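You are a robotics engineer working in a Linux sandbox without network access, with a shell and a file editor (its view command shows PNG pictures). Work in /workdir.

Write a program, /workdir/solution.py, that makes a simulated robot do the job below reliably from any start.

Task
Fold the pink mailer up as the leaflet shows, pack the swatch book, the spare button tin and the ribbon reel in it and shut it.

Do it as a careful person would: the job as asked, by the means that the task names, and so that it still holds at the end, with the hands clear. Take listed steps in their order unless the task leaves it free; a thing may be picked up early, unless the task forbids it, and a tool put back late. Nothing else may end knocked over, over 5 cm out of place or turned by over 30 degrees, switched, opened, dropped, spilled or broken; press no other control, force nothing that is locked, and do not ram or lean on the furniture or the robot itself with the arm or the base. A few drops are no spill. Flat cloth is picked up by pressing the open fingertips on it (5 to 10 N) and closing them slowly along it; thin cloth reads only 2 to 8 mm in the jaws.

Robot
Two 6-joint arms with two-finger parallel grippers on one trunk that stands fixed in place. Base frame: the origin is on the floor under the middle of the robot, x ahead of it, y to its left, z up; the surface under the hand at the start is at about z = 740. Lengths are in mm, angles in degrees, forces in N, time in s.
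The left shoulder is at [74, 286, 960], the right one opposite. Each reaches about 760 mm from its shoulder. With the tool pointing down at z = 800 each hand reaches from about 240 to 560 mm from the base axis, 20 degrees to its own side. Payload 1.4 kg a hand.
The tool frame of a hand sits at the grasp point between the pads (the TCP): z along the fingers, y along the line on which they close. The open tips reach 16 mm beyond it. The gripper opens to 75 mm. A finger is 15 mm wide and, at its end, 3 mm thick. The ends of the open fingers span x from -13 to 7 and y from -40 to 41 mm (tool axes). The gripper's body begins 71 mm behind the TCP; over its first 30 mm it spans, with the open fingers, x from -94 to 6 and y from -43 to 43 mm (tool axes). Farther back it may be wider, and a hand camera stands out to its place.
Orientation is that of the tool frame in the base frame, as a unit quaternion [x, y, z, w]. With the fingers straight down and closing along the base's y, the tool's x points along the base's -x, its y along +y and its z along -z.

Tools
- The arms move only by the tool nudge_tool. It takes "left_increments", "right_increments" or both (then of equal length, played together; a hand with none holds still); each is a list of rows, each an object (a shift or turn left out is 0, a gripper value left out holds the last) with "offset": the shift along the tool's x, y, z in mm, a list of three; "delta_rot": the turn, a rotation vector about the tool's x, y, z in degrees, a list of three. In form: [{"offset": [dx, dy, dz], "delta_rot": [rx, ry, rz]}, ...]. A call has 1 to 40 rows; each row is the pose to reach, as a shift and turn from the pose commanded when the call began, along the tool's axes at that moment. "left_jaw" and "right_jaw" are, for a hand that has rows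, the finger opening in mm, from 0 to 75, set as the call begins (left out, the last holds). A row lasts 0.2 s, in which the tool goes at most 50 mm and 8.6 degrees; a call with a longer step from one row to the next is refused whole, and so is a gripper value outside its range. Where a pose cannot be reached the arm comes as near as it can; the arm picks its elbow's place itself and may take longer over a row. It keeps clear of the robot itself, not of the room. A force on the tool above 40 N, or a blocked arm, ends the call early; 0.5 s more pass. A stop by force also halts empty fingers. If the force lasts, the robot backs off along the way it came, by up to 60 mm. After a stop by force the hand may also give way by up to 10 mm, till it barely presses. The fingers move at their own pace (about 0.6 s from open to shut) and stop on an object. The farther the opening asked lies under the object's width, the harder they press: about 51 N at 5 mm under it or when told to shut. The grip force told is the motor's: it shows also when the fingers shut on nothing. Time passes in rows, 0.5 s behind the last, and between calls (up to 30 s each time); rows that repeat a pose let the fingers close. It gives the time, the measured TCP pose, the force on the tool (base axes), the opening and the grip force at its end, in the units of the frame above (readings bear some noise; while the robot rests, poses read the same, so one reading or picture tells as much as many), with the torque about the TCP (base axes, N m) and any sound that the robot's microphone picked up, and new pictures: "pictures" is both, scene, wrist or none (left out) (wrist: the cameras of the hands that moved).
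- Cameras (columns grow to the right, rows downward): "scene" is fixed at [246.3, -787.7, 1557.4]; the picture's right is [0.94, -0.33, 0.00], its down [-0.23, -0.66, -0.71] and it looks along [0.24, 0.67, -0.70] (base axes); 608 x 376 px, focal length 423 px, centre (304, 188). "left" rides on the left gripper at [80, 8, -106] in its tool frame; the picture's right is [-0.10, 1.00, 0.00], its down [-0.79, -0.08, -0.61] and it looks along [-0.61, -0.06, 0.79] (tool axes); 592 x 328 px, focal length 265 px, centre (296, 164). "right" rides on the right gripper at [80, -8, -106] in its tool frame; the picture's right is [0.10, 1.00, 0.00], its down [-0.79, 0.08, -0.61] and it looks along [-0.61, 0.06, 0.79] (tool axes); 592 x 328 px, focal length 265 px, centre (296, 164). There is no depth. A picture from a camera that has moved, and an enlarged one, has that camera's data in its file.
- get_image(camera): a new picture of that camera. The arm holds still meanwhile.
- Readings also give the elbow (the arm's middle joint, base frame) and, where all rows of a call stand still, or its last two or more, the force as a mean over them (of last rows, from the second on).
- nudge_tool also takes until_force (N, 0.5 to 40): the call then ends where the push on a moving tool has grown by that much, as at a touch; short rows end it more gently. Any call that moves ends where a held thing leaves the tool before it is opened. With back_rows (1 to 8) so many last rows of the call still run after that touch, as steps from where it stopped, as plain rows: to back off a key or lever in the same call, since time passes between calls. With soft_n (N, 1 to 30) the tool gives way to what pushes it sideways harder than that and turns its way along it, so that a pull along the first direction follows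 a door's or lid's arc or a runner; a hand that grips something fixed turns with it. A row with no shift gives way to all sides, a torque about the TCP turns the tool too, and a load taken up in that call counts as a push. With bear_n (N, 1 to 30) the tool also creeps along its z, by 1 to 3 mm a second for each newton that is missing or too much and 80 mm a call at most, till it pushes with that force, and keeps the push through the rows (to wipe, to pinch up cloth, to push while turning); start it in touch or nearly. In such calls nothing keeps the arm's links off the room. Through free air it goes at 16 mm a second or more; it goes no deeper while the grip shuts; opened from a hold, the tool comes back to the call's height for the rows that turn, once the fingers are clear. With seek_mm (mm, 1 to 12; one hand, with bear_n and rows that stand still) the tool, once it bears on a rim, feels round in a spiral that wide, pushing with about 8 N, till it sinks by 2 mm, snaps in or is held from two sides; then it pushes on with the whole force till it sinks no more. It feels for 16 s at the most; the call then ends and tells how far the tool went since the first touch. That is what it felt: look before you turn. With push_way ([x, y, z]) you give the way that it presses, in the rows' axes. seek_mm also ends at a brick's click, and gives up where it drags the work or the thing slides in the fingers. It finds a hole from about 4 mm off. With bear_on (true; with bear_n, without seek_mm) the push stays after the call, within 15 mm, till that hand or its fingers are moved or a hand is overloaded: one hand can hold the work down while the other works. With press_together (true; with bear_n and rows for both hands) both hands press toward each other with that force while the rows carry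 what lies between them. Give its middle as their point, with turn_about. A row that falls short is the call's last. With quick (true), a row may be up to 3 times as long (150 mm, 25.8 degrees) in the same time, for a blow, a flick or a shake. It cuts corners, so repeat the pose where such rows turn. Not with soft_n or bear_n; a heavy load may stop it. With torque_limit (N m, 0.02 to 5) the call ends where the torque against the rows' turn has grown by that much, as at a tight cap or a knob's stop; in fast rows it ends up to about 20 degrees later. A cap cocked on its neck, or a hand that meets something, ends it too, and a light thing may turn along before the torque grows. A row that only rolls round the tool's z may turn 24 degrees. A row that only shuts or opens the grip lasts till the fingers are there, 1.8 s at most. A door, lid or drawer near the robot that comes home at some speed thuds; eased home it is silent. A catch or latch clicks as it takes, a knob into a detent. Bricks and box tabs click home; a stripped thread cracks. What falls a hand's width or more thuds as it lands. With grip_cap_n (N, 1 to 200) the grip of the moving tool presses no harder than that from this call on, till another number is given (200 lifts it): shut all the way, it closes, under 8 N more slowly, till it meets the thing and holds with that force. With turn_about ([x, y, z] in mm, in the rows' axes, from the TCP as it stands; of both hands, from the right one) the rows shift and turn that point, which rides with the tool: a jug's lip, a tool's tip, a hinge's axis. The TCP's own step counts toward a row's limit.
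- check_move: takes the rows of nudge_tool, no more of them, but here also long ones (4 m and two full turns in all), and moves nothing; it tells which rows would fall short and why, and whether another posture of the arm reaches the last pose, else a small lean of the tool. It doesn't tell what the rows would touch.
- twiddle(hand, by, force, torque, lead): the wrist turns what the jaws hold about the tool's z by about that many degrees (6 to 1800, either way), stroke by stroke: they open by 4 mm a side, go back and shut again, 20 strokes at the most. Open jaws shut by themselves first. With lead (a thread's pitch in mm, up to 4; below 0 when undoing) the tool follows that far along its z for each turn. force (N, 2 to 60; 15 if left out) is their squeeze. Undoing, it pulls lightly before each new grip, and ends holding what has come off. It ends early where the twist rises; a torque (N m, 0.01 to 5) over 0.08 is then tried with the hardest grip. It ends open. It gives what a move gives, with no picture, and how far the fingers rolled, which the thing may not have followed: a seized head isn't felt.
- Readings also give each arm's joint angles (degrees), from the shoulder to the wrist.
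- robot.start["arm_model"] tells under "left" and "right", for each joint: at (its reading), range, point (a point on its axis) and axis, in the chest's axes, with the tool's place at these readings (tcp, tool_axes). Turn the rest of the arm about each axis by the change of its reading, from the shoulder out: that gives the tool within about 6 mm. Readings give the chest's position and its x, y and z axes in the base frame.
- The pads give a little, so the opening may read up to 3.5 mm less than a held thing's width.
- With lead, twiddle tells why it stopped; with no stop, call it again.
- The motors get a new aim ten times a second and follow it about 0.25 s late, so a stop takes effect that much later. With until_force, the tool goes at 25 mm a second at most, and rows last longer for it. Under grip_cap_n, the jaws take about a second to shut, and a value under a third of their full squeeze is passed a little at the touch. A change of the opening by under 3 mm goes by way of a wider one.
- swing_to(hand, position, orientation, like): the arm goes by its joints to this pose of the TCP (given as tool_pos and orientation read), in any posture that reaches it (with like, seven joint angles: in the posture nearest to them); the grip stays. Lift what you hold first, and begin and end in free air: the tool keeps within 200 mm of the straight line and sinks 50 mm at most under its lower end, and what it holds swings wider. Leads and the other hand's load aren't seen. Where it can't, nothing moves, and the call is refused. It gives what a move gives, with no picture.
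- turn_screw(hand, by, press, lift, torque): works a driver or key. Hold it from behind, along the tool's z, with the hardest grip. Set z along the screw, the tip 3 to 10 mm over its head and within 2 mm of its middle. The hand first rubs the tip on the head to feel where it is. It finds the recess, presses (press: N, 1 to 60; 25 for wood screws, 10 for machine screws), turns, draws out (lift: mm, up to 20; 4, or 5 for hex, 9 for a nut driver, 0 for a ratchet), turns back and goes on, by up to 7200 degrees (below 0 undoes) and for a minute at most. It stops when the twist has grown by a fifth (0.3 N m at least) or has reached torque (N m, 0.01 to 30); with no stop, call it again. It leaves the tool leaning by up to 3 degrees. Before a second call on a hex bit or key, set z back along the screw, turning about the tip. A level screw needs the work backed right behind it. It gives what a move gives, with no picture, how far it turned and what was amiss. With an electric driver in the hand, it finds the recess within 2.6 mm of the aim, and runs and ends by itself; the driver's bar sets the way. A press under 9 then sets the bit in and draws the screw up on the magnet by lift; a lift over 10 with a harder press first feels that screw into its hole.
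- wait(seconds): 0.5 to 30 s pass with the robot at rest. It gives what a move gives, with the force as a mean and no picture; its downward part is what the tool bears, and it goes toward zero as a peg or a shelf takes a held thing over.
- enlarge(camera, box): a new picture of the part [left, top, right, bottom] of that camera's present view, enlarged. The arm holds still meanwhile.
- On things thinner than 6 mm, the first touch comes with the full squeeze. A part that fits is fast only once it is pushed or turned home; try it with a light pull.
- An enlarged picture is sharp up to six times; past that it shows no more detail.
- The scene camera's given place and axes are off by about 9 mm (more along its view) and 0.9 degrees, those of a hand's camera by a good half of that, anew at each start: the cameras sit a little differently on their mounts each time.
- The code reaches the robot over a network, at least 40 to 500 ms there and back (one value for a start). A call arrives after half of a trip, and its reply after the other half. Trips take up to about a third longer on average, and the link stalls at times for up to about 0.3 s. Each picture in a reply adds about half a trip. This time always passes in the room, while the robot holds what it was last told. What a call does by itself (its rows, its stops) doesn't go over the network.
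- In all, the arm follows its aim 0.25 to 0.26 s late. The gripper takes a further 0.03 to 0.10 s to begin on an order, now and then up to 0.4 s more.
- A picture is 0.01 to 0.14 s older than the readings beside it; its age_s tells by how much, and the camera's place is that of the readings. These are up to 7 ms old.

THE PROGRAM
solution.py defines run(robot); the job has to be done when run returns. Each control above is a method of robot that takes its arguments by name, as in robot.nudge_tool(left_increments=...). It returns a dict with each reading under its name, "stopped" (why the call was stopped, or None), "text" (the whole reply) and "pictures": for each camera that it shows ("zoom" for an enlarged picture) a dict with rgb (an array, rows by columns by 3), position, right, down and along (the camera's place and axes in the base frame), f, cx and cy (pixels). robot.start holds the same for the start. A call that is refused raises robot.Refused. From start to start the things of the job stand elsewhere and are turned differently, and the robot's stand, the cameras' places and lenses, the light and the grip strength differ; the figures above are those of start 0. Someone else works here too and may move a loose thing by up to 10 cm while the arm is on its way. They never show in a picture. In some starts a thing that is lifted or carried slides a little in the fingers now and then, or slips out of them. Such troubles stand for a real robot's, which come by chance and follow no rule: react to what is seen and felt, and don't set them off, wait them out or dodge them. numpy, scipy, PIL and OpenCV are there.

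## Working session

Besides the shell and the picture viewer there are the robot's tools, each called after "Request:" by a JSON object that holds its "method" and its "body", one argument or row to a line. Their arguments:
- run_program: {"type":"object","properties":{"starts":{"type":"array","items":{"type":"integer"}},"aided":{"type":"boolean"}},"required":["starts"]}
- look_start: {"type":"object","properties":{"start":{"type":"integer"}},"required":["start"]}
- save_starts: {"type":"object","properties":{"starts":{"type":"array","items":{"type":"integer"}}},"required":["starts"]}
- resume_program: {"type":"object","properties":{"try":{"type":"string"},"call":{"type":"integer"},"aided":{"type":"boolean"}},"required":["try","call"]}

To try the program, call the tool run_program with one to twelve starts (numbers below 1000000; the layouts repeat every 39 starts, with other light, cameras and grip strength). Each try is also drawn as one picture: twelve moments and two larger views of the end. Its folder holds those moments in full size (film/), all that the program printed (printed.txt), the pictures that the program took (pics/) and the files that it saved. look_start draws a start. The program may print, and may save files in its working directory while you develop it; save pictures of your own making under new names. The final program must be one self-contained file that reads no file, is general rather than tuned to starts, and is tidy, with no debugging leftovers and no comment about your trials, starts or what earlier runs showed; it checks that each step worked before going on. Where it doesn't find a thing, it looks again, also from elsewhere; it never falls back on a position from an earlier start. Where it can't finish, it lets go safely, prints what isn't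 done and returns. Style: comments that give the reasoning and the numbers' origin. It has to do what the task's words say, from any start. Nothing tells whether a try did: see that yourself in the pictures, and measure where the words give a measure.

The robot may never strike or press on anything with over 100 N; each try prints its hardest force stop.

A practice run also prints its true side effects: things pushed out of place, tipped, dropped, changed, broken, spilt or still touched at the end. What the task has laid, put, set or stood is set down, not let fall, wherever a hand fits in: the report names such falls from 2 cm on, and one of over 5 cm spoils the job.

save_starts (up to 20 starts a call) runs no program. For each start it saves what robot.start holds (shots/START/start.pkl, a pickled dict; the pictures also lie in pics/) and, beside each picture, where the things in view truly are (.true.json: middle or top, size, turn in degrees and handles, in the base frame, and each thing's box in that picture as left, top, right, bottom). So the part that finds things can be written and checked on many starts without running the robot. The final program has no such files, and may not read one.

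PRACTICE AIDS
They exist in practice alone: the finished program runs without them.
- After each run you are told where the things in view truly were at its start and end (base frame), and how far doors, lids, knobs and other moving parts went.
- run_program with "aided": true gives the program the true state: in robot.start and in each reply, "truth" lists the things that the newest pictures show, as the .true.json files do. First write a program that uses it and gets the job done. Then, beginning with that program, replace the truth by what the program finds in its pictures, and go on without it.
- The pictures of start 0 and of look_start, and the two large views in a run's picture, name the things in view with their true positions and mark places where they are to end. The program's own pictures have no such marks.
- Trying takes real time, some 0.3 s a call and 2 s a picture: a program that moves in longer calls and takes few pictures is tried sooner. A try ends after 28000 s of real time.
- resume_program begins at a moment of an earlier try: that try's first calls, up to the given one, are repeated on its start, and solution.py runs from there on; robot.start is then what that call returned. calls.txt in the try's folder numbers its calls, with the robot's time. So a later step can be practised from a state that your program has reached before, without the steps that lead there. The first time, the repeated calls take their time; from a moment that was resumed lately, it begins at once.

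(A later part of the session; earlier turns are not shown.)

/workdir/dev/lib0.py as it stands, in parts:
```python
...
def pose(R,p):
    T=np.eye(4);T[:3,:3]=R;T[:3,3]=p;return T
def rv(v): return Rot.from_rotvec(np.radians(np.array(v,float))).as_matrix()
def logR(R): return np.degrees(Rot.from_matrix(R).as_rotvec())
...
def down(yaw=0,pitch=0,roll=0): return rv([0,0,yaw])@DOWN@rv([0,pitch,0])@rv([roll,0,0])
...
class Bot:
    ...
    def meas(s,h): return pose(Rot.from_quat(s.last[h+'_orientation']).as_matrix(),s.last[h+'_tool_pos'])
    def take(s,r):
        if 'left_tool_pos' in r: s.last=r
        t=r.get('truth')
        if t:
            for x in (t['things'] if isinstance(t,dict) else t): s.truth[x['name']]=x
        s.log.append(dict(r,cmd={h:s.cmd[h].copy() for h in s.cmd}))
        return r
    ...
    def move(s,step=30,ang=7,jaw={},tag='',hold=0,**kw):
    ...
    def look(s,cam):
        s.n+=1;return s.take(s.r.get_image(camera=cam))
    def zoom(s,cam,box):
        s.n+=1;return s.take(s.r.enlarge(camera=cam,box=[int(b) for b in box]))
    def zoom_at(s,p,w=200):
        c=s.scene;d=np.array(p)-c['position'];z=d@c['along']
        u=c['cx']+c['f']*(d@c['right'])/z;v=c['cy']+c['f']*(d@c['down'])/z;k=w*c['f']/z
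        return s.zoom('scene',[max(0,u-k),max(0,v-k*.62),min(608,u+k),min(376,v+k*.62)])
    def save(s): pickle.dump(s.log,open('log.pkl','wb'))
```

View /workdir/dev/a.png

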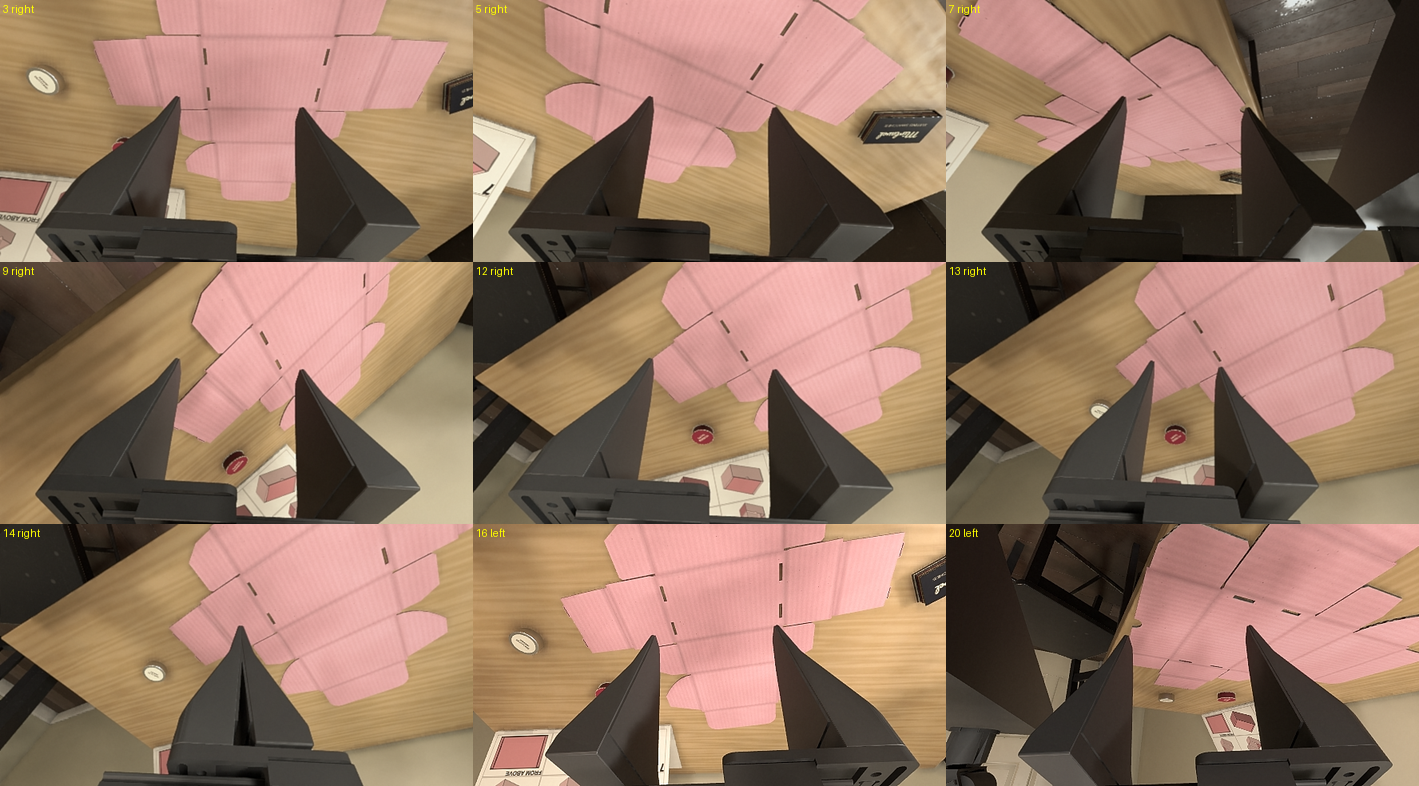

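```bash
cd /workdir; cat >> dev/lib0.py <<'E'

SIDE={'left':1,'right':-1}
LIM=np.array([[-148,173],[-88,118],[2,175],[-88,88],[2,178],[-118,118.]])
R0=np.array([[0,0,1.],[0,1,0],[-1,0,0]])
def fk(h,q,pts=False):
    s=SIDE[h]
    R=rv([0,0,-s*q[0]]);p=np.array([60,300.*s,960])+R@[20,0,0];P=[p]
    R=R@rv([0,q[1],0]);p=p+R@[0,0,264];P.append(p)
    R=R@rv([0,q[2]-90,0]);p=p+R@[245,0,60];P.append(p)
    R=R@rv([0,q[3],0]);p=p+R@[74,0,0];P.append(p)
    R=R@rv([0,0,s*(q[4]-90)])@rv([-s*q[5],0,0]);p=p+R@[166.3,0,-44]
    return (pose(R@R0,p),P) if pts else pose(R@R0,p)
def q6(r,h):
    q=r[h+'_joint angles'];return np.array([q[0],q[1],q[3],q[4],q[5],q[6]])
E
python3 - <<'E'
import sys;sys.path.insert(0,'/workdir/dev')
from lib0 import *
L=pickle.load(open('/workdir/runs/004_start33/log.pkl','rb'))
for r in L[2:28:3]:
  for h in SIDE:
    best=[]
    q=q6(r,h)
    T=fk(h,q);print(h,q,T[:3,3]-r[h+'_tool_pos'],logR(T[:3,:3]@Rot.from_quat(r[h+'_orientation']).as_matrix().T))
E
```

```text
left [-5.9  3.4 97.7 79.5 90.  -5.7] [-0.1 -0.3 -0.2] [-0.1  0.  -0. ]
right [-4.5 25.3 68.5 85.7 90.1 -4.6] [ 0.2 -0.2  0.3] [-0.  -0.1 -0. ]
left [-6.   3.4 97.6 79.5 90.  -5.8] [ 0.  -0.  -0.2] [-0.1 -0.1 -0. ]
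right [45.8 63.3 27.9 81.7 89.8 19.6] [-0.1  0.  -0.6] [-0.   0.1  0. ]
left [-6.   3.4 97.5 79.5 90.  -5.8] [ 0.2  0.  -0.3] [-0.  -0.1 -0. ]
right [ 42.9  15.6 119.9  43.7  89.8 -13.8] [0.  0.1 0.3] [-0.  -0.1 -0. ]
left [-6.   3.3 97.4 79.5 90.  -5.8] [ 0.4 -0.1  0.1] [-0.  -0.1 -0. ]
right [ 12.6  18.5 111.6  49.7  90.3  75.2] [ 0.2 -0.1 -0. ] [-0.1  0.   0.1]
left [-6.   3.3 97.4 79.5 90.  -5.8] [ 0.3 -0.1 -0.2] [-0. -0. -0.]
right [38.4 22.  82.6 74.8 89.8 72.1] [ 0.2 -0.2 -0.2] [-0.1  0.1  0. ]
left [37.2 58.8 33.  80.5 89.6 37.4] [0.1 0.1 0.1] [-0.1  0.1  0.1]
right [ 12.  -31.  122.7  87.4  90.1  45.4] [-0.1  0.2 -0.3] [ 0.1 -0.1 -0. ]
left [ 36.6  -5.9 146.9  11.   78.8 -20.4] [ 0.2  0.3 -0.2] [ 0.  -0.   0.1]
right [ 12.  -31.  122.7  87.4  90.1  45.3] [ 0.   0.2 -0.1] [ 0.1 -0.1  0.1]
left [ 35.8  39.3  88.1  83.9 102.9  69.7] [ 0.2 -0.   0.5] [-0.  0. -0.]
right [ 11.9 -31.  122.8  87.4  90.1  45.3] [-0.   0.1 -0.3] [-0.1 -0.  -0. ]
left [39.  22.4 81.8 74.7 90.  69.6] [ 0.1 -0.   0.2] [ 0.  -0.1 -0.1]
right [ 11.9 -31.  122.8  87.4  90.1  45.3] [ 0.2 -0.1  0.2] [-0.1 -0.  -0. ]
```

```bash
cd /workdir; cat >> dev/lib0.py <<'E'
def ik(h,T):
    """joint angles and margin (deg; negative = out of range / reach)"""
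    s=SIDE[h];R=T[:3,:3];W=T[:3,3]-166.3*R[:,2]-44*R[:,0]-[60,300*s,960]
    az=math.atan2(W[1],W[0]);Q=rv([0,0,-math.degrees(az)])@R@R0.T
    yaw=math.asin(max(-1,min(1,Q[1,0])));pit=math.atan2(-Q[2,0],Q[0,0]);rol=math.atan2(-Q[1,2],Q[1,1])
    if pit<-math.pi/2: pit+=2*math.pi
    x=math.hypot(W[0],W[1])-20-74*math.cos(pit);z=W[2]+74*math.sin(pit)
    d=math.hypot(x,z);a=264;b=math.hypot(245,60)
    c=(d*d-a*a-b*b)/(2*a*b);over=max(0,d-a-b)
    e=math.acos(max(-1,min(1,c)))
    q2=math.atan2(x,z)-math.atan2(b*math.sin(e),a+b*math.cos(e));q3=e+math.atan2(60,245)
    q=np.degrees([-s*az,q2,q3,pit-q2-q3+math.pi/2,math.pi/2+s*yaw,-s*rol])
    m=min((q-LIM[:,0]).min(),(LIM[:,1]-q).min(),q[2]-22)-over
    return q,m
E
python3 - <<'E'
import sys;sys.path.insert(0,'/workdir/dev')
from lib0 import *
L=pickle.load(open('/workdir/runs/004_start33/log.pkl','rb'))
for r in L[2:28:5]:
  for h in SIDE:
    q=q6(r,h);print(q,ik(h,fk(h,q)))
# reach map for tool down, tips on table
for yaw in (0,45,90):
  print('right yaw',yaw)
  for y in range(200,-501,-100):
    print(y,[int(ik('right',pose(down(yaw),[x,y,757]))[1]) for x in range(150,651,50)])
E
cat > solution.py <<'E'
import sys,os
sys.path.insert(0,'/workdir/dev')
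from lib0 import *
def run(robot):
    b=Bot(robot); b.scene=c=robot.start['pictures']['scene']
    b.move(left=pose(down(30),[330,480,1000]),right=pose(down(-30),[400,-560,900]),pictures='scene')
    m=b.truth['pink mailer'];M=pose(rv([0,0,m['yaw']]),m['centre'])
    for x,y in[(0,0),(-150,0),(150,0),(-90,-90),(90,-90),(-90,100),(90,100),(-80,230),(80,230)]:
        b.zoom_at((M@[x,y,0,1])[:3],130)
    b.zoom_at((M@[0,80,0,1])[:3],380)
    # hand views
    P=np.array([420,-330,880.])
    al=P-c['position'];al/=np.linalg.norm(al)
    for jaw in (75,0):
      for name in('y','x'):
        best=None
        for sg in(1,-1):
          for k in range(0,360,10):
            u=np.cross(al,[0,0,1]);u/=np.linalg.norm(u);z=rv(al*k)@u
            R=np.c_[np.cross(sg*al,z),sg*al,z] if name=='y' else np.c_[sg*al,np.cross(z,sg*al),z]
            mm=ik('right',pose(R,P))[1]
            if z[2]<0.1 and(best is None or mm>best[0]): best=(mm,R)
        print(name,best[0],best[1].T*10)
        b.take(robot.swing_to(hand='right',position=P.tolist(),orientation=Rot.from_matrix(best[1]).as_quat().tolist()));b.n+=1
        b.cmd['right']=b.meas('right')
        b.move(jaw={'right':jaw},hold=4)
        b.zoom_at(P-best[1][:,2]*110,260);b.zoom_at(P-best[1][:,2]*30,100)
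    b.save()
E
```

```text
[-5.9  3.4 97.7 79.5 90.  -5.7] (array([-5.9,  3.4, 97.7, 79.5, 90. , -5.7]), np.float64(8.499999999999972))
[-4.5 25.3 68.5 85.7 90.1 -4.6] (array([-4.5, 25.3, 68.5, 85.7, 90.1, -4.6]), np.float64(2.299999999999997))
[-6.   3.4 97.5 79.5 90.  -5.8] (array([-6. ,  3.4, 97.5, 79.5, 90. , -5.8]), np.float64(8.499999999999986))
[ 38.1  -7.1 147.6  10.6  81.1 -16.3] (array([ 38.1,  -7.1, 147.6,  10.6,  81.1, -16.3]), np.float64(27.400000000000006))
[-6.   3.3 97.4 79.5 90.  -5.8] (array([-6. ,  3.3, 97.4, 79.5, 90. , -5.8]), np.float64(8.499999999999972))
[38.4 21.6 83.  74.6 89.8 72.5] (array([38.4, 21.6, 83. , 74.6, 89.8, 72.5]), np.float64(13.39999999999992))
[37.2 58.8 33.  80.5 89.6 37.4] (array([37.2, 58.8, 33. , 80.5, 89.6, 37.4]), np.float64(7.499999999999943))
[ 12.  -31.  122.7  87.4  90.1  45.4] (array([ 12. , -31. , 122.7,  87.4,  90.1,  45.4]), np.float64(0.5999999999999943))
[ 15.9  -5.5 149.1   9.8  67.   51.1] (array([ 15.9,  -5.5, 149.1,   9.8,  67. ,  51.1]), np.float64(25.899999999999977))
[ 11.9 -31.  122.8  87.4  90.1  45.3] (array([ 11.9, -31. , 122.8,  87.4,  90.1,  45.3]), np.float64(0.5999999999999943))
[39.  22.4 81.8 74.7 90.  69.6] (array([39. , 22.4, 81.8, 74.7, 90. , 69.6]), np.float64(13.299999999999997))
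[ 11.9 -31.  122.8  87.4  90.1  45.3] (array([ 11.9, -31. , 122.8,  87.4,  90.1,  45.3]), np.float64(0.5999999999999943))
right yaw 0
200 [21, 2, -25, -48, -74, -103, -135, -168, -204, -241, -280]
100 [46, 42, 38, 31, 18, -27, -63, -101, -140, -180, -222]
0 [52, 56, 52, 47, 41, 32, 11, -42, -85, -129, -174]
-100 [32, 40, 49, 57, 51, 44, 34, 15, -43, -90, -137]
-200 [15, 25, 35, 47, 57, 50, 41, 30, -16, -65, -114]
-300 [7, 19, 30, 43, 56, 52, 43, 33, -1, -57, -107]
-400 [15, 25, 35, 47, 57, 50, 41, 30, -16, -65, -114]
-500 [32, 40, 49, 57, 51, 44, 34, 15, -43, -90, -137]
right yaw 45
200 [-18, -31, -48, -69, -93, -121, -150, -182, -217, -252, -290]
100 [41, 38, 33, 25, -10, -42, -75, -111, -149, -188, -229]
0 [56, 53, 49, 45, 38, 29, -9, -49, -90, -133, -176]
-100 [37, 44, 52, 56, 50, 43, 34, 14, -43, -89, -135]
-200 [17, 26, 36, 47, 57, 50, 42, 32, -10, -59, -107]
-300 [6, 16, 28, 40, 53, 53, 46, 36, 17, -45, -95]
-400 [9, 19, 30, 42, 55, 53, 45, 35, 13, -48, -98]
-500 [18, 28, 35, 41, 45, 48, 40, 28, -21, -68, -116]
right yaw 90
200 [-24, -35, -49, -67, -89, -114, -142, -172, -205, -239, -275]
100 [40, 37, 33, 27, 7, -32, -64, -98, -134, -172, -211]
0 [56, 53, 50, 46, 40, 33, 19, -31, -71, -113, -156]
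-100 [37, 42, 49, 57, 52, 46, 38, 28, -20, -65, -111]
-200 [15, 23, 32, 42, 53, 50, 47, 38, 25, -32, -80]
-300 [0, 10, 21, 33, 36, 35, 34, 33, 31, -15, -64]
-400 [-3, 6, 11, 14, 17, 18, 19, 20, 21, -16, -65]
-500 [-32, -20, -11, -5, 0, 3, 6, 8, 10, -35, -83]
```

Request:
{"method": "run_program", "body": {
  "starts": [6],
  "aided": true
}}

```text
start 6: the program crashed; ended at 8 s after 12 calls; force stops 0; side effects: none; picture: runs/005_start6/film.png
truly, at the start (base frame, mm): pink mailer middle [420.0, -69.0, 741.0], turned -56.0 degrees; swatch book middle [352.0, 321.0, 748.0], turned -46.0 degrees; pink mailer inside top [423.0, -67.0, 743.0], turned -56.0 degrees; spare button tin middle [318.0, -422.0, 748.0], turned 166.0 degrees; ribbon reel middle [492.0, -421.0, 748.0], turned 71.0 degrees; pink mailer left front ear middle [280.0, -25.0, 741.0], turned to -0.0 degrees (shut 90.0, open 0.0); pink mailer left wall top middle [325.0, 72.0, 741.0], turned to 0.0 degrees (shut 90.0, open 0.0); pink mailer right front ear middle [408.0, -216.0, 741.0], turned to -0.0 degrees (shut 90.0, open 0.0); pink mailer left outer wall middle [347.0, 38.0, 741.0], turned to -0.0 degrees (shut 90.0, open 0.0); pink mailer left inner wall middle [303.0, 104.0, 741.0], turned to 0.0 degrees (shut 90.0, open 0.0); pink mailer front wall middle [343.0, -121.0, 741.0], turned to -0.0 degrees (shut 90.0, open 0.0); pink mailer left back ear middle [431.0, 77.0, 741.0], turned to 0.0 degrees (shut 90.0, open 0.0); pink mailer right outer wall middle [493.0, -177.0, 741.0], turned to -0.0 degrees (shut 90.0, open 0.0); pink mailer right wall top middle [515.0, -210.0, 741.0], turned to 0.0 degrees (shut 90.0, open 0.0); pink mailer right inner wall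 middle [537.0, -243.0, 741.0], turned to 0.0 degrees (shut 90.0, open 0.0); pink mailer back wall middle [497.0, -17.0, 741.0], turned to -0.0 degrees (shut 90.0, open 0.0)
truly, at the end (base frame, mm): pink mailer middle [420.0, -69.0, 741.0], turned -56.0 degrees; swatch book middle [352.0, 321.0, 748.0], turned -46.0 degrees; pink mailer inside top [423.0, -67.0, 743.0], turned -56.0 degrees; spare button tin middle [318.0, -422.0, 748.0], turned 166.0 degrees; ribbon reel middle [492.0, -421.0, 748.0], turned 71.0 degrees; pink mailer right front ear middle [408.0, -216.0, 741.0], turned to -0.0 degrees (shut 90.0, open 0.0); pink mailer right inner wall middle [537.0, -243.0, 741.0], turned to 0.0 degrees (shut 90.0, open 0.0); pink mailer right wall top middle [515.0, -210.0, 741.0], turned to 0.0 degrees (shut 90.0, open 0.0); leaflet middle [768.0, -376.0, 873.0], turned -96.0 degrees; pink mailer right outer wall middle [493.0, -177.0, 741.0], turned to -0.0 degrees (shut 90.0, open 0.0)
truly, parts that move: pink mailer left front ear turns from 90 (shut) to 0 (open) degrees: -0 at the start, -0 to -0 on the way, -0 at the end; pink mailer left wall top turns from 90 (shut) to 0 (open) degrees: 0 at the start, 0 to 0 on the way, 0 at the end; pink mailer right front ear turns from 90 (shut) to 0 (open) degrees: -0 at the start, -0 to -0 on the way, -0 at the end; pink mailer left outer wall turns from 90 (shut) to 0 (open) degrees: -0 at the start, -0 to -0 on the way, -0 at the end; pink mailer left inner wall turns from 90 (shut) to 0 (open) degrees: 0 at the start, 0 to 0 on the way, 0 at the end; pink mailer front wall turns from 90 (shut) to 0 (open) degrees: -0 at the start, -0 to -0 on the way, -0 at the end; pink mailer left back ear turns from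 90 (shut) to 0 (open) degrees: 0 at the start, 0 to 0 on the way, 0 at the end; pink mailer right outer wall turns from 90 (shut) to 0 (open) degrees: -0 at the start, -0 to -0 on the way, -0 at the end
[1]  l t=3.8 pos[ 329.   478.8 1001.4] err[-1.  -1.2  1.4] rot[ 0.7 -0.3 -0.1] F[-1.   0.4  0.7] o=75.0 stop=None
[1]  r t=3.8 pos[ 401.1 -558.5  902.1] err[1.1 1.5 2.1] rot[-0.5 -0.1  0.9] F[-0.6  0.8 -0.1] o=75.0 stop=None
y -27.6308628593883 [[ 9.7  1.3  1.9]
 [-1.9  0.1  9.8]
 [ 1.3 -9.9  0.3]]
Traceback (most recent call last):
  File "solution.py", line 24, in run
    b.take(robot.swing_to(hand='right',position=P.tolist(),orientation=Rot.from_matrix(best[1]).as_quat().tolist()));b.n+=1
           ~~~~~~~~~~~~~~^^^^^^^^^^^^^^^^^^^^^^^^^^^^^^^^^^^^^^^^^^^^^^^^^^^^^^^^^^^^^^^^^^^^^^^^^^^^^^^^^^^^^^^^^^
Refused: it found no way there; nothing moved
```

```bash
cd /workdir; cat > solution.py <<'E'
import sys,os
sys.path.insert(0,'/workdir/dev')
from lib0 import *
def run(robot):
    b=Bot(robot); b.scene=c=robot.start['pictures']['scene']
    try: go(b,robot)
    finally: b.save()
def go(b,robot):
    b.move(left=pose(down(30),[330,480,1000]),right=pose(down(-30),[400,-560,900]),pictures='scene')
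    m=b.truth['pink mailer'];M=pose(rv([0,0,m['yaw']]),m['centre'])
    for x,y in[(0,0),(-150,0),(150,0),(-90,-90),(90,-90),(-90,100),(90,100),(-80,230),(80,230)]:
        b.zoom_at((M@[x,y,0,1])[:3],130)
    b.zoom_at((M@[0,80,0,1])[:3],380)
    P=np.array([330,-300,830.])
    b.move(right=pose(down(0),P))
    # left camera looks horizontally along -y at the right hand
    best=None
    for k in range(0,360,10):
        v=np.array([-.25,0,.97]);v/=np.linalg.norm(v)
        Q=Rot.align_vectors([[0,-1,0]],[v])[0].as_matrix();R=rv([0,-k,0])@Q
        T=pose(R,np.array([330,120,880])-R@[80,8,-106]);mm=ik('left',T)[1]
        if best is None or mm>best[0]: best=(mm,T)
    print(best)
    T=best[1]
    b.take(robot.swing_to(hand='left',position=T[:3,3].tolist(),orientation=Rot.from_matrix(T[:3,:3]).as_quat().tolist()));b.n+=1
    b.cmd['left']=b.meas('left')
    for yaw,jaw in((0,75),(0,0),(90,0),(90,75),(-90,75),(45,75)):
        b.move(right=pose(down(yaw),P),jaw={'right':jaw},hold=3)
        c=b.look('left')['pictures']['left']
        d=P+[0,0,35]-c['position'];z=d@c['along'];u=c['cx']+c['f']*(d@c['right'])/z;v=c['cy']+c['f']*(d@c['down'])/z
        b.zoom('left',[max(0,u-110),max(0,v-65),u+110,v+65])
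E
```

```text
(no output)
```

Request:
{"method": "run_program", "body": {
  "starts": [6],
  "aided": true
}}

```text
start 6: the program ran to its end; ended at 38 s after 31 calls; force stops 0; side effects: none; picture: runs/006_start6/film.png
truly, at the start (base frame, mm): pink mailer middle [420.0, -69.0, 741.0], turned -56.0 degrees; swatch book middle [352.0, 321.0, 748.0], turned -46.0 degrees; pink mailer inside top [423.0, -67.0, 743.0], turned -56.0 degrees; spare button tin middle [318.0, -422.0, 748.0], turned 166.0 degrees; ribbon reel middle [492.0, -421.0, 748.0], turned 71.0 degrees; pink mailer left front ear middle [280.0, -25.0, 741.0], turned to -0.0 degrees (shut 90.0, open 0.0); pink mailer left wall top middle [325.0, 72.0, 741.0], turned to 0.0 degrees (shut 90.0, open 0.0); pink mailer right front ear middle [408.0, -216.0, 741.0], turned to -0.0 degrees (shut 90.0, open 0.0); pink mailer left outer wall middle [347.0, 38.0, 741.0], turned to -0.0 degrees (shut 90.0, open 0.0); pink mailer left inner wall middle [303.0, 104.0, 741.0], turned to 0.0 degrees (shut 90.0, open 0.0); pink mailer front wall middle [343.0, -121.0, 741.0], turned to -0.0 degrees (shut 90.0, open 0.0); pink mailer left back ear middle [431.0, 77.0, 741.0], turned to 0.0 degrees (shut 90.0, open 0.0); pink mailer right outer wall middle [493.0, -177.0, 741.0], turned to -0.0 degrees (shut 90.0, open 0.0); pink mailer right wall top middle [515.0, -210.0, 741.0], turned to 0.0 degrees (shut 90.0, open 0.0); pink mailer right inner wall middle [537.0, -243.0, 741.0], turned to 0.0 degrees (shut 90.0, open 0.0); pink mailer back wall middle [497.0, -17.0, 741.0], turned to -0.0 degrees (shut 90.0, open 0.0)
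truly, at the end (base frame, mm): pink mailer middle [420.0, -69.0, 741.0], turned -56.0 degrees; swatch book middle [352.0, 321.0, 748.0], turned -46.0 degrees; pink mailer inside top [423.0, -67.0, 743.0], turned -56.0 degrees; spare button tin middle [318.0, -422.0, 748.0], turned 166.0 degrees; ribbon reel middle [492.0, -421.0, 748.0], turned 71.0 degrees; pink mailer right front ear middle [408.0, -216.0, 741.0], turned to -0.0 degrees (shut 90.0, open 0.0); pink mailer left front ear middle [280.0, -25.0, 741.0], turned to -0.0 degrees (shut 90.0, open 0.0); pink mailer left outer wall middle [347.0, 38.0, 741.0], turned to -0.0 degrees (shut 90.0, open 0.0); pink mailer front wall middle [343.0, -121.0, 741.0], turned to -0.0 degrees (shut 90.0, open 0.0); pink mailer left wall top middle [325.0, 72.0, 741.0], turned to 0.0 degrees (shut 90.0, open 0.0); pink mailer left inner wall middle [303.0, 104.0, 741.0], turned to 0.0 degrees (shut 90.0, open 0.0); pink mailer right outer wall middle [493.0, -177.0, 741.0], turned to -0.0 degrees (shut 90.0, open 0.0); pink mailer right wall top middle [515.0, -210.0, 741.0], turned to 0.0 degrees (shut 90.0, open 0.0); pink mailer left back ear middle [431.0, 77.0, 741.0], turned to 0.0 degrees (shut 90.0, open 0.0); pink mailer right inner wall middle [537.0, -243.0, 741.0], turned to 0.0 degrees (shut 90.0, open 0.0); pink mailer back wall middle [497.0, -17.0, 741.0], turned to -0.0 degrees (shut 90.0, open 0.0)
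truly, parts that move: pink mailer left front ear turns from 90 (shut) to 0 (open) degrees: -0 at the start, -0 to -0 on the way, -0 at the end; pink mailer left wall top turns from 90 (shut) to 0 (open) degrees: 0 at the start, 0 to 0 on the way, 0 at the end; pink mailer right front ear turns from 90 (shut) to 0 (open) degrees: -0 at the start, -0 to -0 on the way, -0 at the end; pink mailer left outer wall turns from 90 (shut) to 0 (open) degrees: -0 at the start, -0 to -0 on the way, -0 at the end; pink mailer left inner wall turns from 90 (shut) to 0 (open) degrees: 0 at the start, 0 to 0 on the way, 0 at the end; pink mailer front wall turns from 90 (shut) to 0 (open) degrees: -0 at the start, -0 to -0 on the way, -0 at the end; pink mailer left back ear turns from 90 (shut) to 0 (open) degrees: 0 at the start, 0 to 0 on the way, 0 at the end; pink mailer right outer wall turns from 90 (shut) to 0 (open) degrees: -0 at the start, -0 to -0 on the way, -0 at the end
[1]  l t=3.8 pos[ 329.   478.8 1001.4] err[-1.  -1.2  1.4] rot[ 0.7 -0.3 -0.1] F[-1.   0.4  0.7] o=75.0 stop=None
[1]  r t=3.8 pos[ 401.1 -558.5  902.1] err[1.1 1.5 2.1] rot[-0.5 -0.1  0.9] F[-0.6  0.8 -0.1] o=75.0 stop=None
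[12]  r t=10.6 pos[ 330.2 -301.3  827. ] err[ 0.2 -1.3 -3. ] rot[0.2 0.6 0.3] F[ 1.3 -0.4 -0.9] o=75.0 stop=None
(np.float64(32.76136185795818), array([[  0.1,   1. ,   0. , 318.1],
       [  0.2,  -0. ,  -1. ,  -2.6],
       [ -1. ,   0.1,  -0.2, 930.2],
       [  0. ,   0. ,   0. ,   1. ]]))
[14]  r t=13.8 pos[ 330.1 -301.3  827. ] err[ 0.1 -1.3 -3. ] rot[0.2 0.6 0.3] F[ 0.9 -0.1 -0.1] o=75.0 stop=None
[17]  r t=16.5 pos[ 329.9 -301.1  827. ] err[-0.1 -1.1 -3. ] rot[0.2 0.6 0.1] F[ 0.7 -0.6 -0.3] o=0.0 stop=None
[20]  r t=21.2 pos[ 329.  -300.6  828.7] err[-1.  -0.6 -1.3] rot[-0.   0.8 -0.8] F[ 0.9  0.4 -0.2] o=0.0 stop=None
[23]  r t=23.9 pos[ 328.8 -300.5  828.8] err[-1.2 -0.5 -1.2] rot[ 0.1  0.7 -0.5] F[1.4 0.2 0.1] o=74.6 stop=None
[26]  r t=31.2 pos[ 329.1 -299.1  828.7] err[-0.9  0.9 -1.3] rot[0.2 0.5 0.8] F[ 0.  -0.6  0.8] o=74.6 stop=None
[29]  r t=37.3 pos[ 329.3 -300.9  827.7] err[-0.7 -0.9 -2.3] rot[-0.1  0.6 -0.8] F[ 0.3 -0.1  0.7] o=74.6 stop=None
```

```bash
cd /workdir; python3 dev/show.py -c 3 l 14-40:zoom 15:left 21:left 27:left
```

```text
['16 zoom', '19 zoom', '22 zoom', '25 zoom', '28 zoom', '31 zoom', '15 left', '21 left', '27 left']
```

View /workdir/dev/a.png

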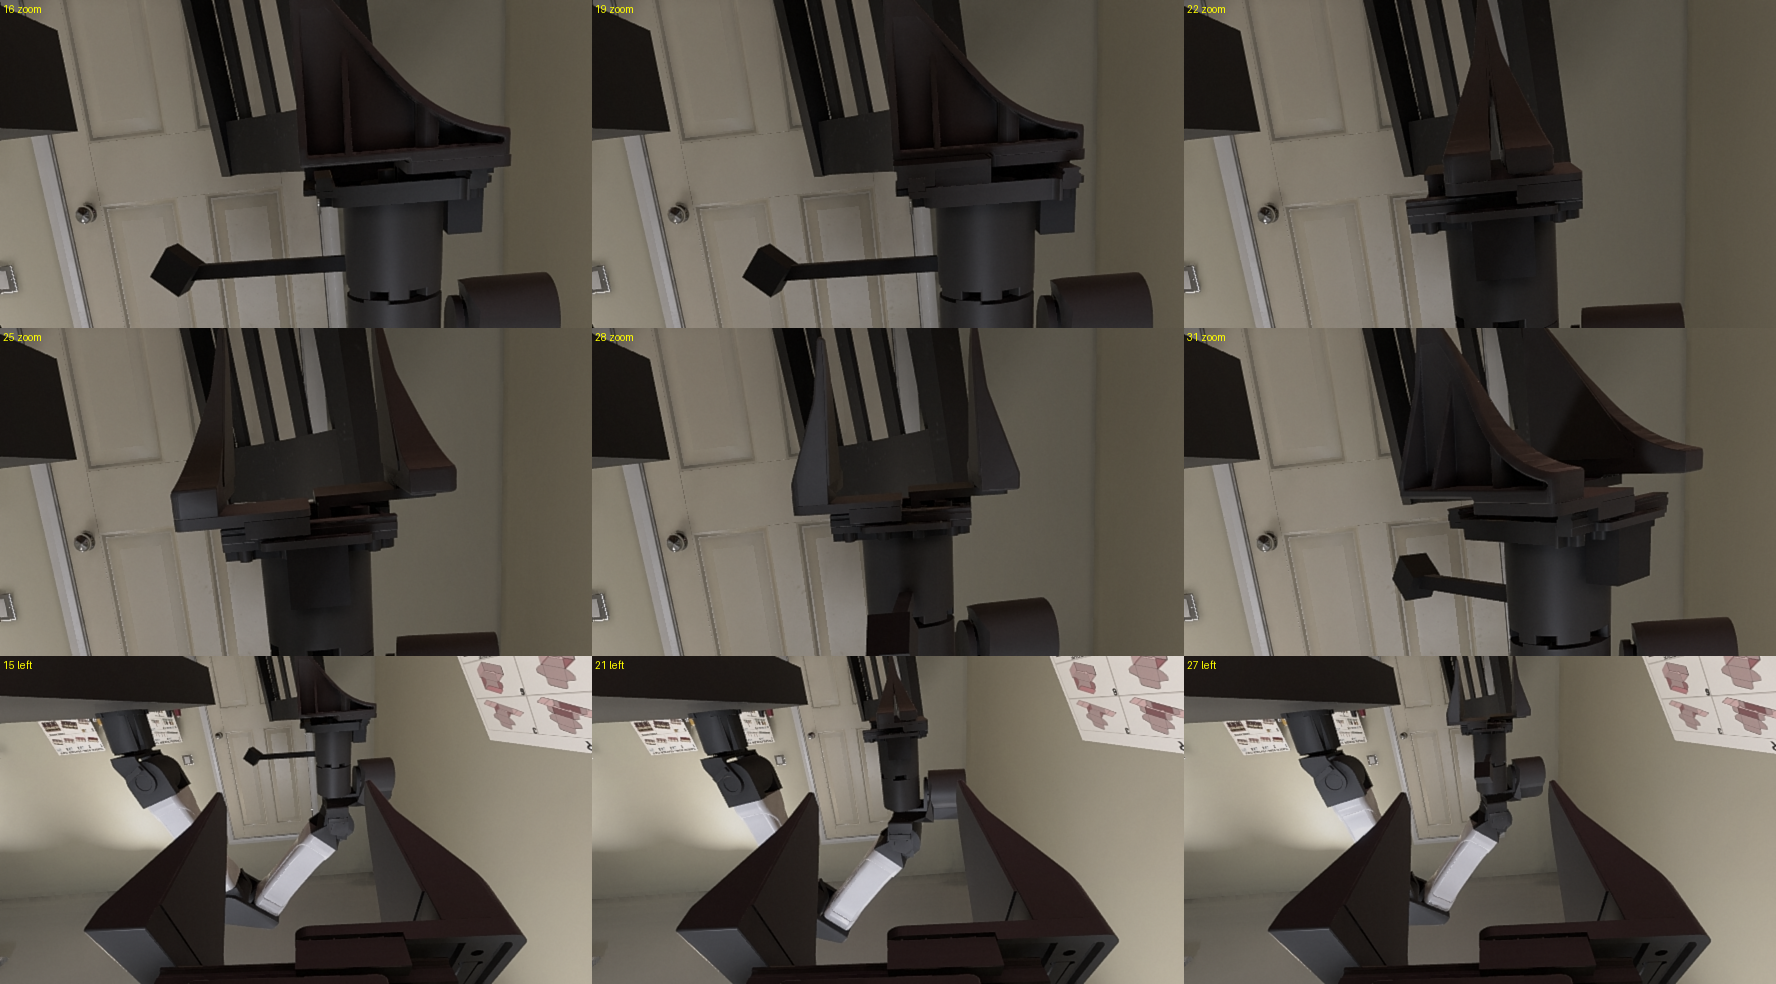

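```bash
cd /workdir; cat > dev/rect.py <<'E'
import sys;sys.path.insert(0,'/workdir/dev')
from lib0 import *
import cv2
L=pickle.load(open('/workdir/runs/006_start6/log.pkl','rb'))
M=pose(rv([0,0,-56]),[420,-69,742.5])
S=3
xs=np.arange(-265,265,1/S);ys=np.arange(325,-150,-1/S)
X,Y=np.meshgrid(xs,ys);P=np.stack([X,Y,0*X],-1)@M[:3,:3].T+M[:3,3]
acc=np.zeros(X.shape+(3,));W=np.zeros(X.shape)
for i in range(2,12):
    c=L[i]['pictures']['zoom'];d=P-c['position'];z=d@c['along'];u=c['cx']+c['f']*(d@c['right'])/z-.5;v=c['cy']+c['f']*(d@c['down'])/z-.5
    im=cv2.remap(c['rgb'],u.astype('f4'),v.astype('f4'),cv2.INTER_CUBIC)
    w=np.clip(np.minimum(np.minimum(u,607-u),np.minimum(v,375-v))-2,0,40)*(1 if i<11 else 1e-3)
    acc+=im*w[...,None];W+=w
im=(acc/np.maximum(W,1e-9)[...,None]).astype('u1')
Image.fromarray(im).save('dev/rect.png')
E
python3 dev/rect.py
```

```text
(no output)
```

View /workdir/dev/rect.png

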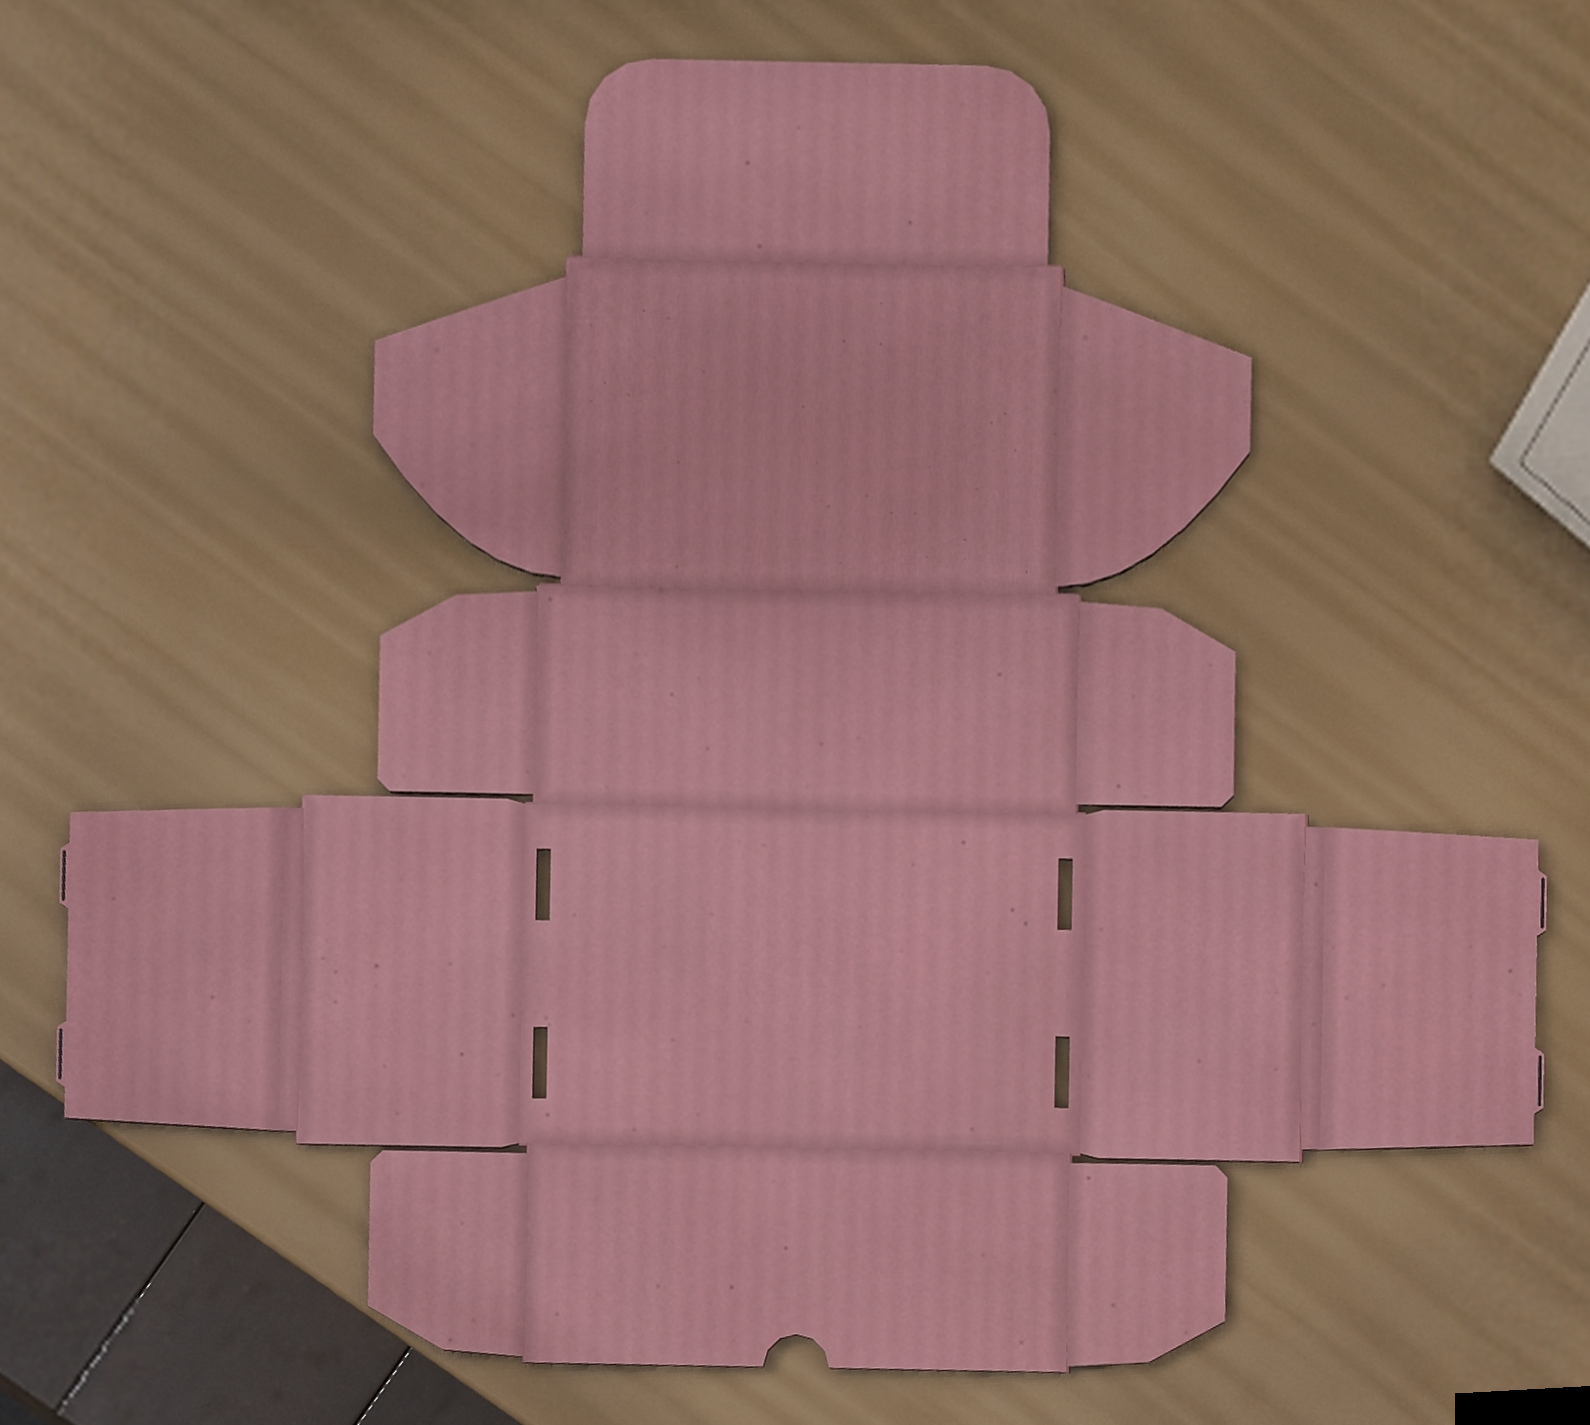

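```bash
cd /workdir; cat > dev/tmpl.py <<'E'
import sys;sys.path.insert(0,'/workdir/dev')
from lib0 import *
import cv2
from scipy.optimize import least_squares
pairs=dict(slotb=((543,884),(1065,894)),slotf=((540,1062),(1062,1072)),owb=((303,796),(1306,815)),owf=((297,1143),(1301,1162)),iwb=((71,813),(1538,840)),iwf=((65,1116),(1533,1144)),
 iw0b=((302,808),(1308,827)),iw0f=((297,1131),(1302,1150)),fw=((523,1361),(1068,1371)),fe1=((445,1349),(1148,1361)),fe2=((368,1305),(1225,1321)),fe3=((371,1162),(1227,1178)),fe4=((384,1150),(1216,1165)),fe5=((525,1152),(1073,1163)),
 bw=((538,585),(1080,595)),be0=((537,591),(1080,602)),be1=((457,595),(1162,608)),be2=((380,636),(1235,652)),be3=((378,779),(1234,795)),be4=((390,791),(1222,806)),lid=((567,257),(1064,266)),lid0=((561,585),(1058,593)),
 w0=((560,577),(1059,586)),w1=((374,435),(1250,452)),w2=((375,340),(1252,358)),w3=((566,277),(1064,287)),t0=((583,257),(1048,265)),t1=((585,125),(1050,133)),t2=((650,59),(987,66)),t3=((603,80),(1031,88)),tab=((61,848),(1546,877)),tab2=((60,902),(1546,932)),notch=((763,1366),(829,1367)),oc=((510,799),(1098,811)))
A=np.array([p for v in pairs.values() for p in v],float)
def H(p): 
    q=(A-[802.5,978])/3*[1,-1];return (q@np.array([[1+p[0],p[1]],[p[2],1+p[3]]])+p[4:6])/(1+q@p[6:8]*1e-4)[:,None]
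N=list(pairs)
def res(p):
    q=H(p).reshape(-1,2,2);g=lambda n:q[N.index(n)]
    return np.r_[q[:,0,0]+q[:,1,0],q[:,0,1]-q[:,1,1],(g('slotb')-g('slotf')*[1,-1]).ravel(),(g('owb')-g('owf')*[1,-1]).ravel(),(g('be2')-g('fe2')*[1,-1]).ravel(),g('bw')[:,1]-129.6,g('lid')[:,1]-239.1,g('fw')[:,1]+129.5,g('iwb')[1,0]-244.9]
r=least_squares(res,np.zeros(8));q=H(r.x).reshape(-1,2,2)
print(r.x*100,np.abs(r.fun).max())
for n,v in zip(N,q): print(n,(v[1]+v[0]*[-1,1])/2,end='; ')
im=np.array(Image.open('dev/rect.png')).astype(float)
k=(im[...,0]+im[...,2]-2*im[...,1])>25
for y in range(440,580,12):
    x=np.argmax(k[y,300:700])+300;A=np.array([[x,y]],float);print(H(r.x),end='')
E
python3 dev/tmpl.py
```

```text
[ 0.1  1.9 -1.7  0.  -1.1 12.2 -3.3 -2.7] 0.963707687111409
slotb [87.1 29.8]; slotf [ 87.1 -29.6]; owb [167.5  57.7]; owf [167.6 -58.1]; iwb [244.9  50.7]; iwf [245.  -50.6]; iw0b [168.   53.7]; iw0f [167.7 -54.1]; fw [  90.9 -129.2]; fe1 [ 117.3 -125.6]; fe2 [ 143.  -111.6]; fe3 [142.9 -63.9]; fe4 [138.9 -59.7]; fe5 [ 91.5 -59.7]; bw [ 90.5 129.6]; be0 [ 90.7 127.4]; be1 [117.7 125.7]; be2 [142.8 111.5]; be3 [142.9  63.8]; be4 [138.9  60. ]; lid [ 83.  239.3]; lid0 [ 83.  129.9]; w0 [ 83.3 132.4]; w1 [146.3 178.5]; w2 [146.5 210. ]; w3 [ 83.2 232.4]; t0 [ 77.7 239.4]; t1 [ 77.7 283.5]; t2 [ 56.3 305.7]; t3 [ 71.5 298.5]; tab [247.9  38.6]; tab2 [248.1  20.5]; notch [  11.  -129.4]; oc [98.2 57.8]; [[-145.1  176.8]][[-142.1  172.9]][[-139.   168.9]][[-135.9  165. ]][[-132.5  161.1]][[-128.8  157.1]][[-125.   153.2]][[-120.3  149.3]][[-115.9  145.4]][[-110.1  141.5]][[-103.4  137.6]][[-92.3 133.8]]
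```

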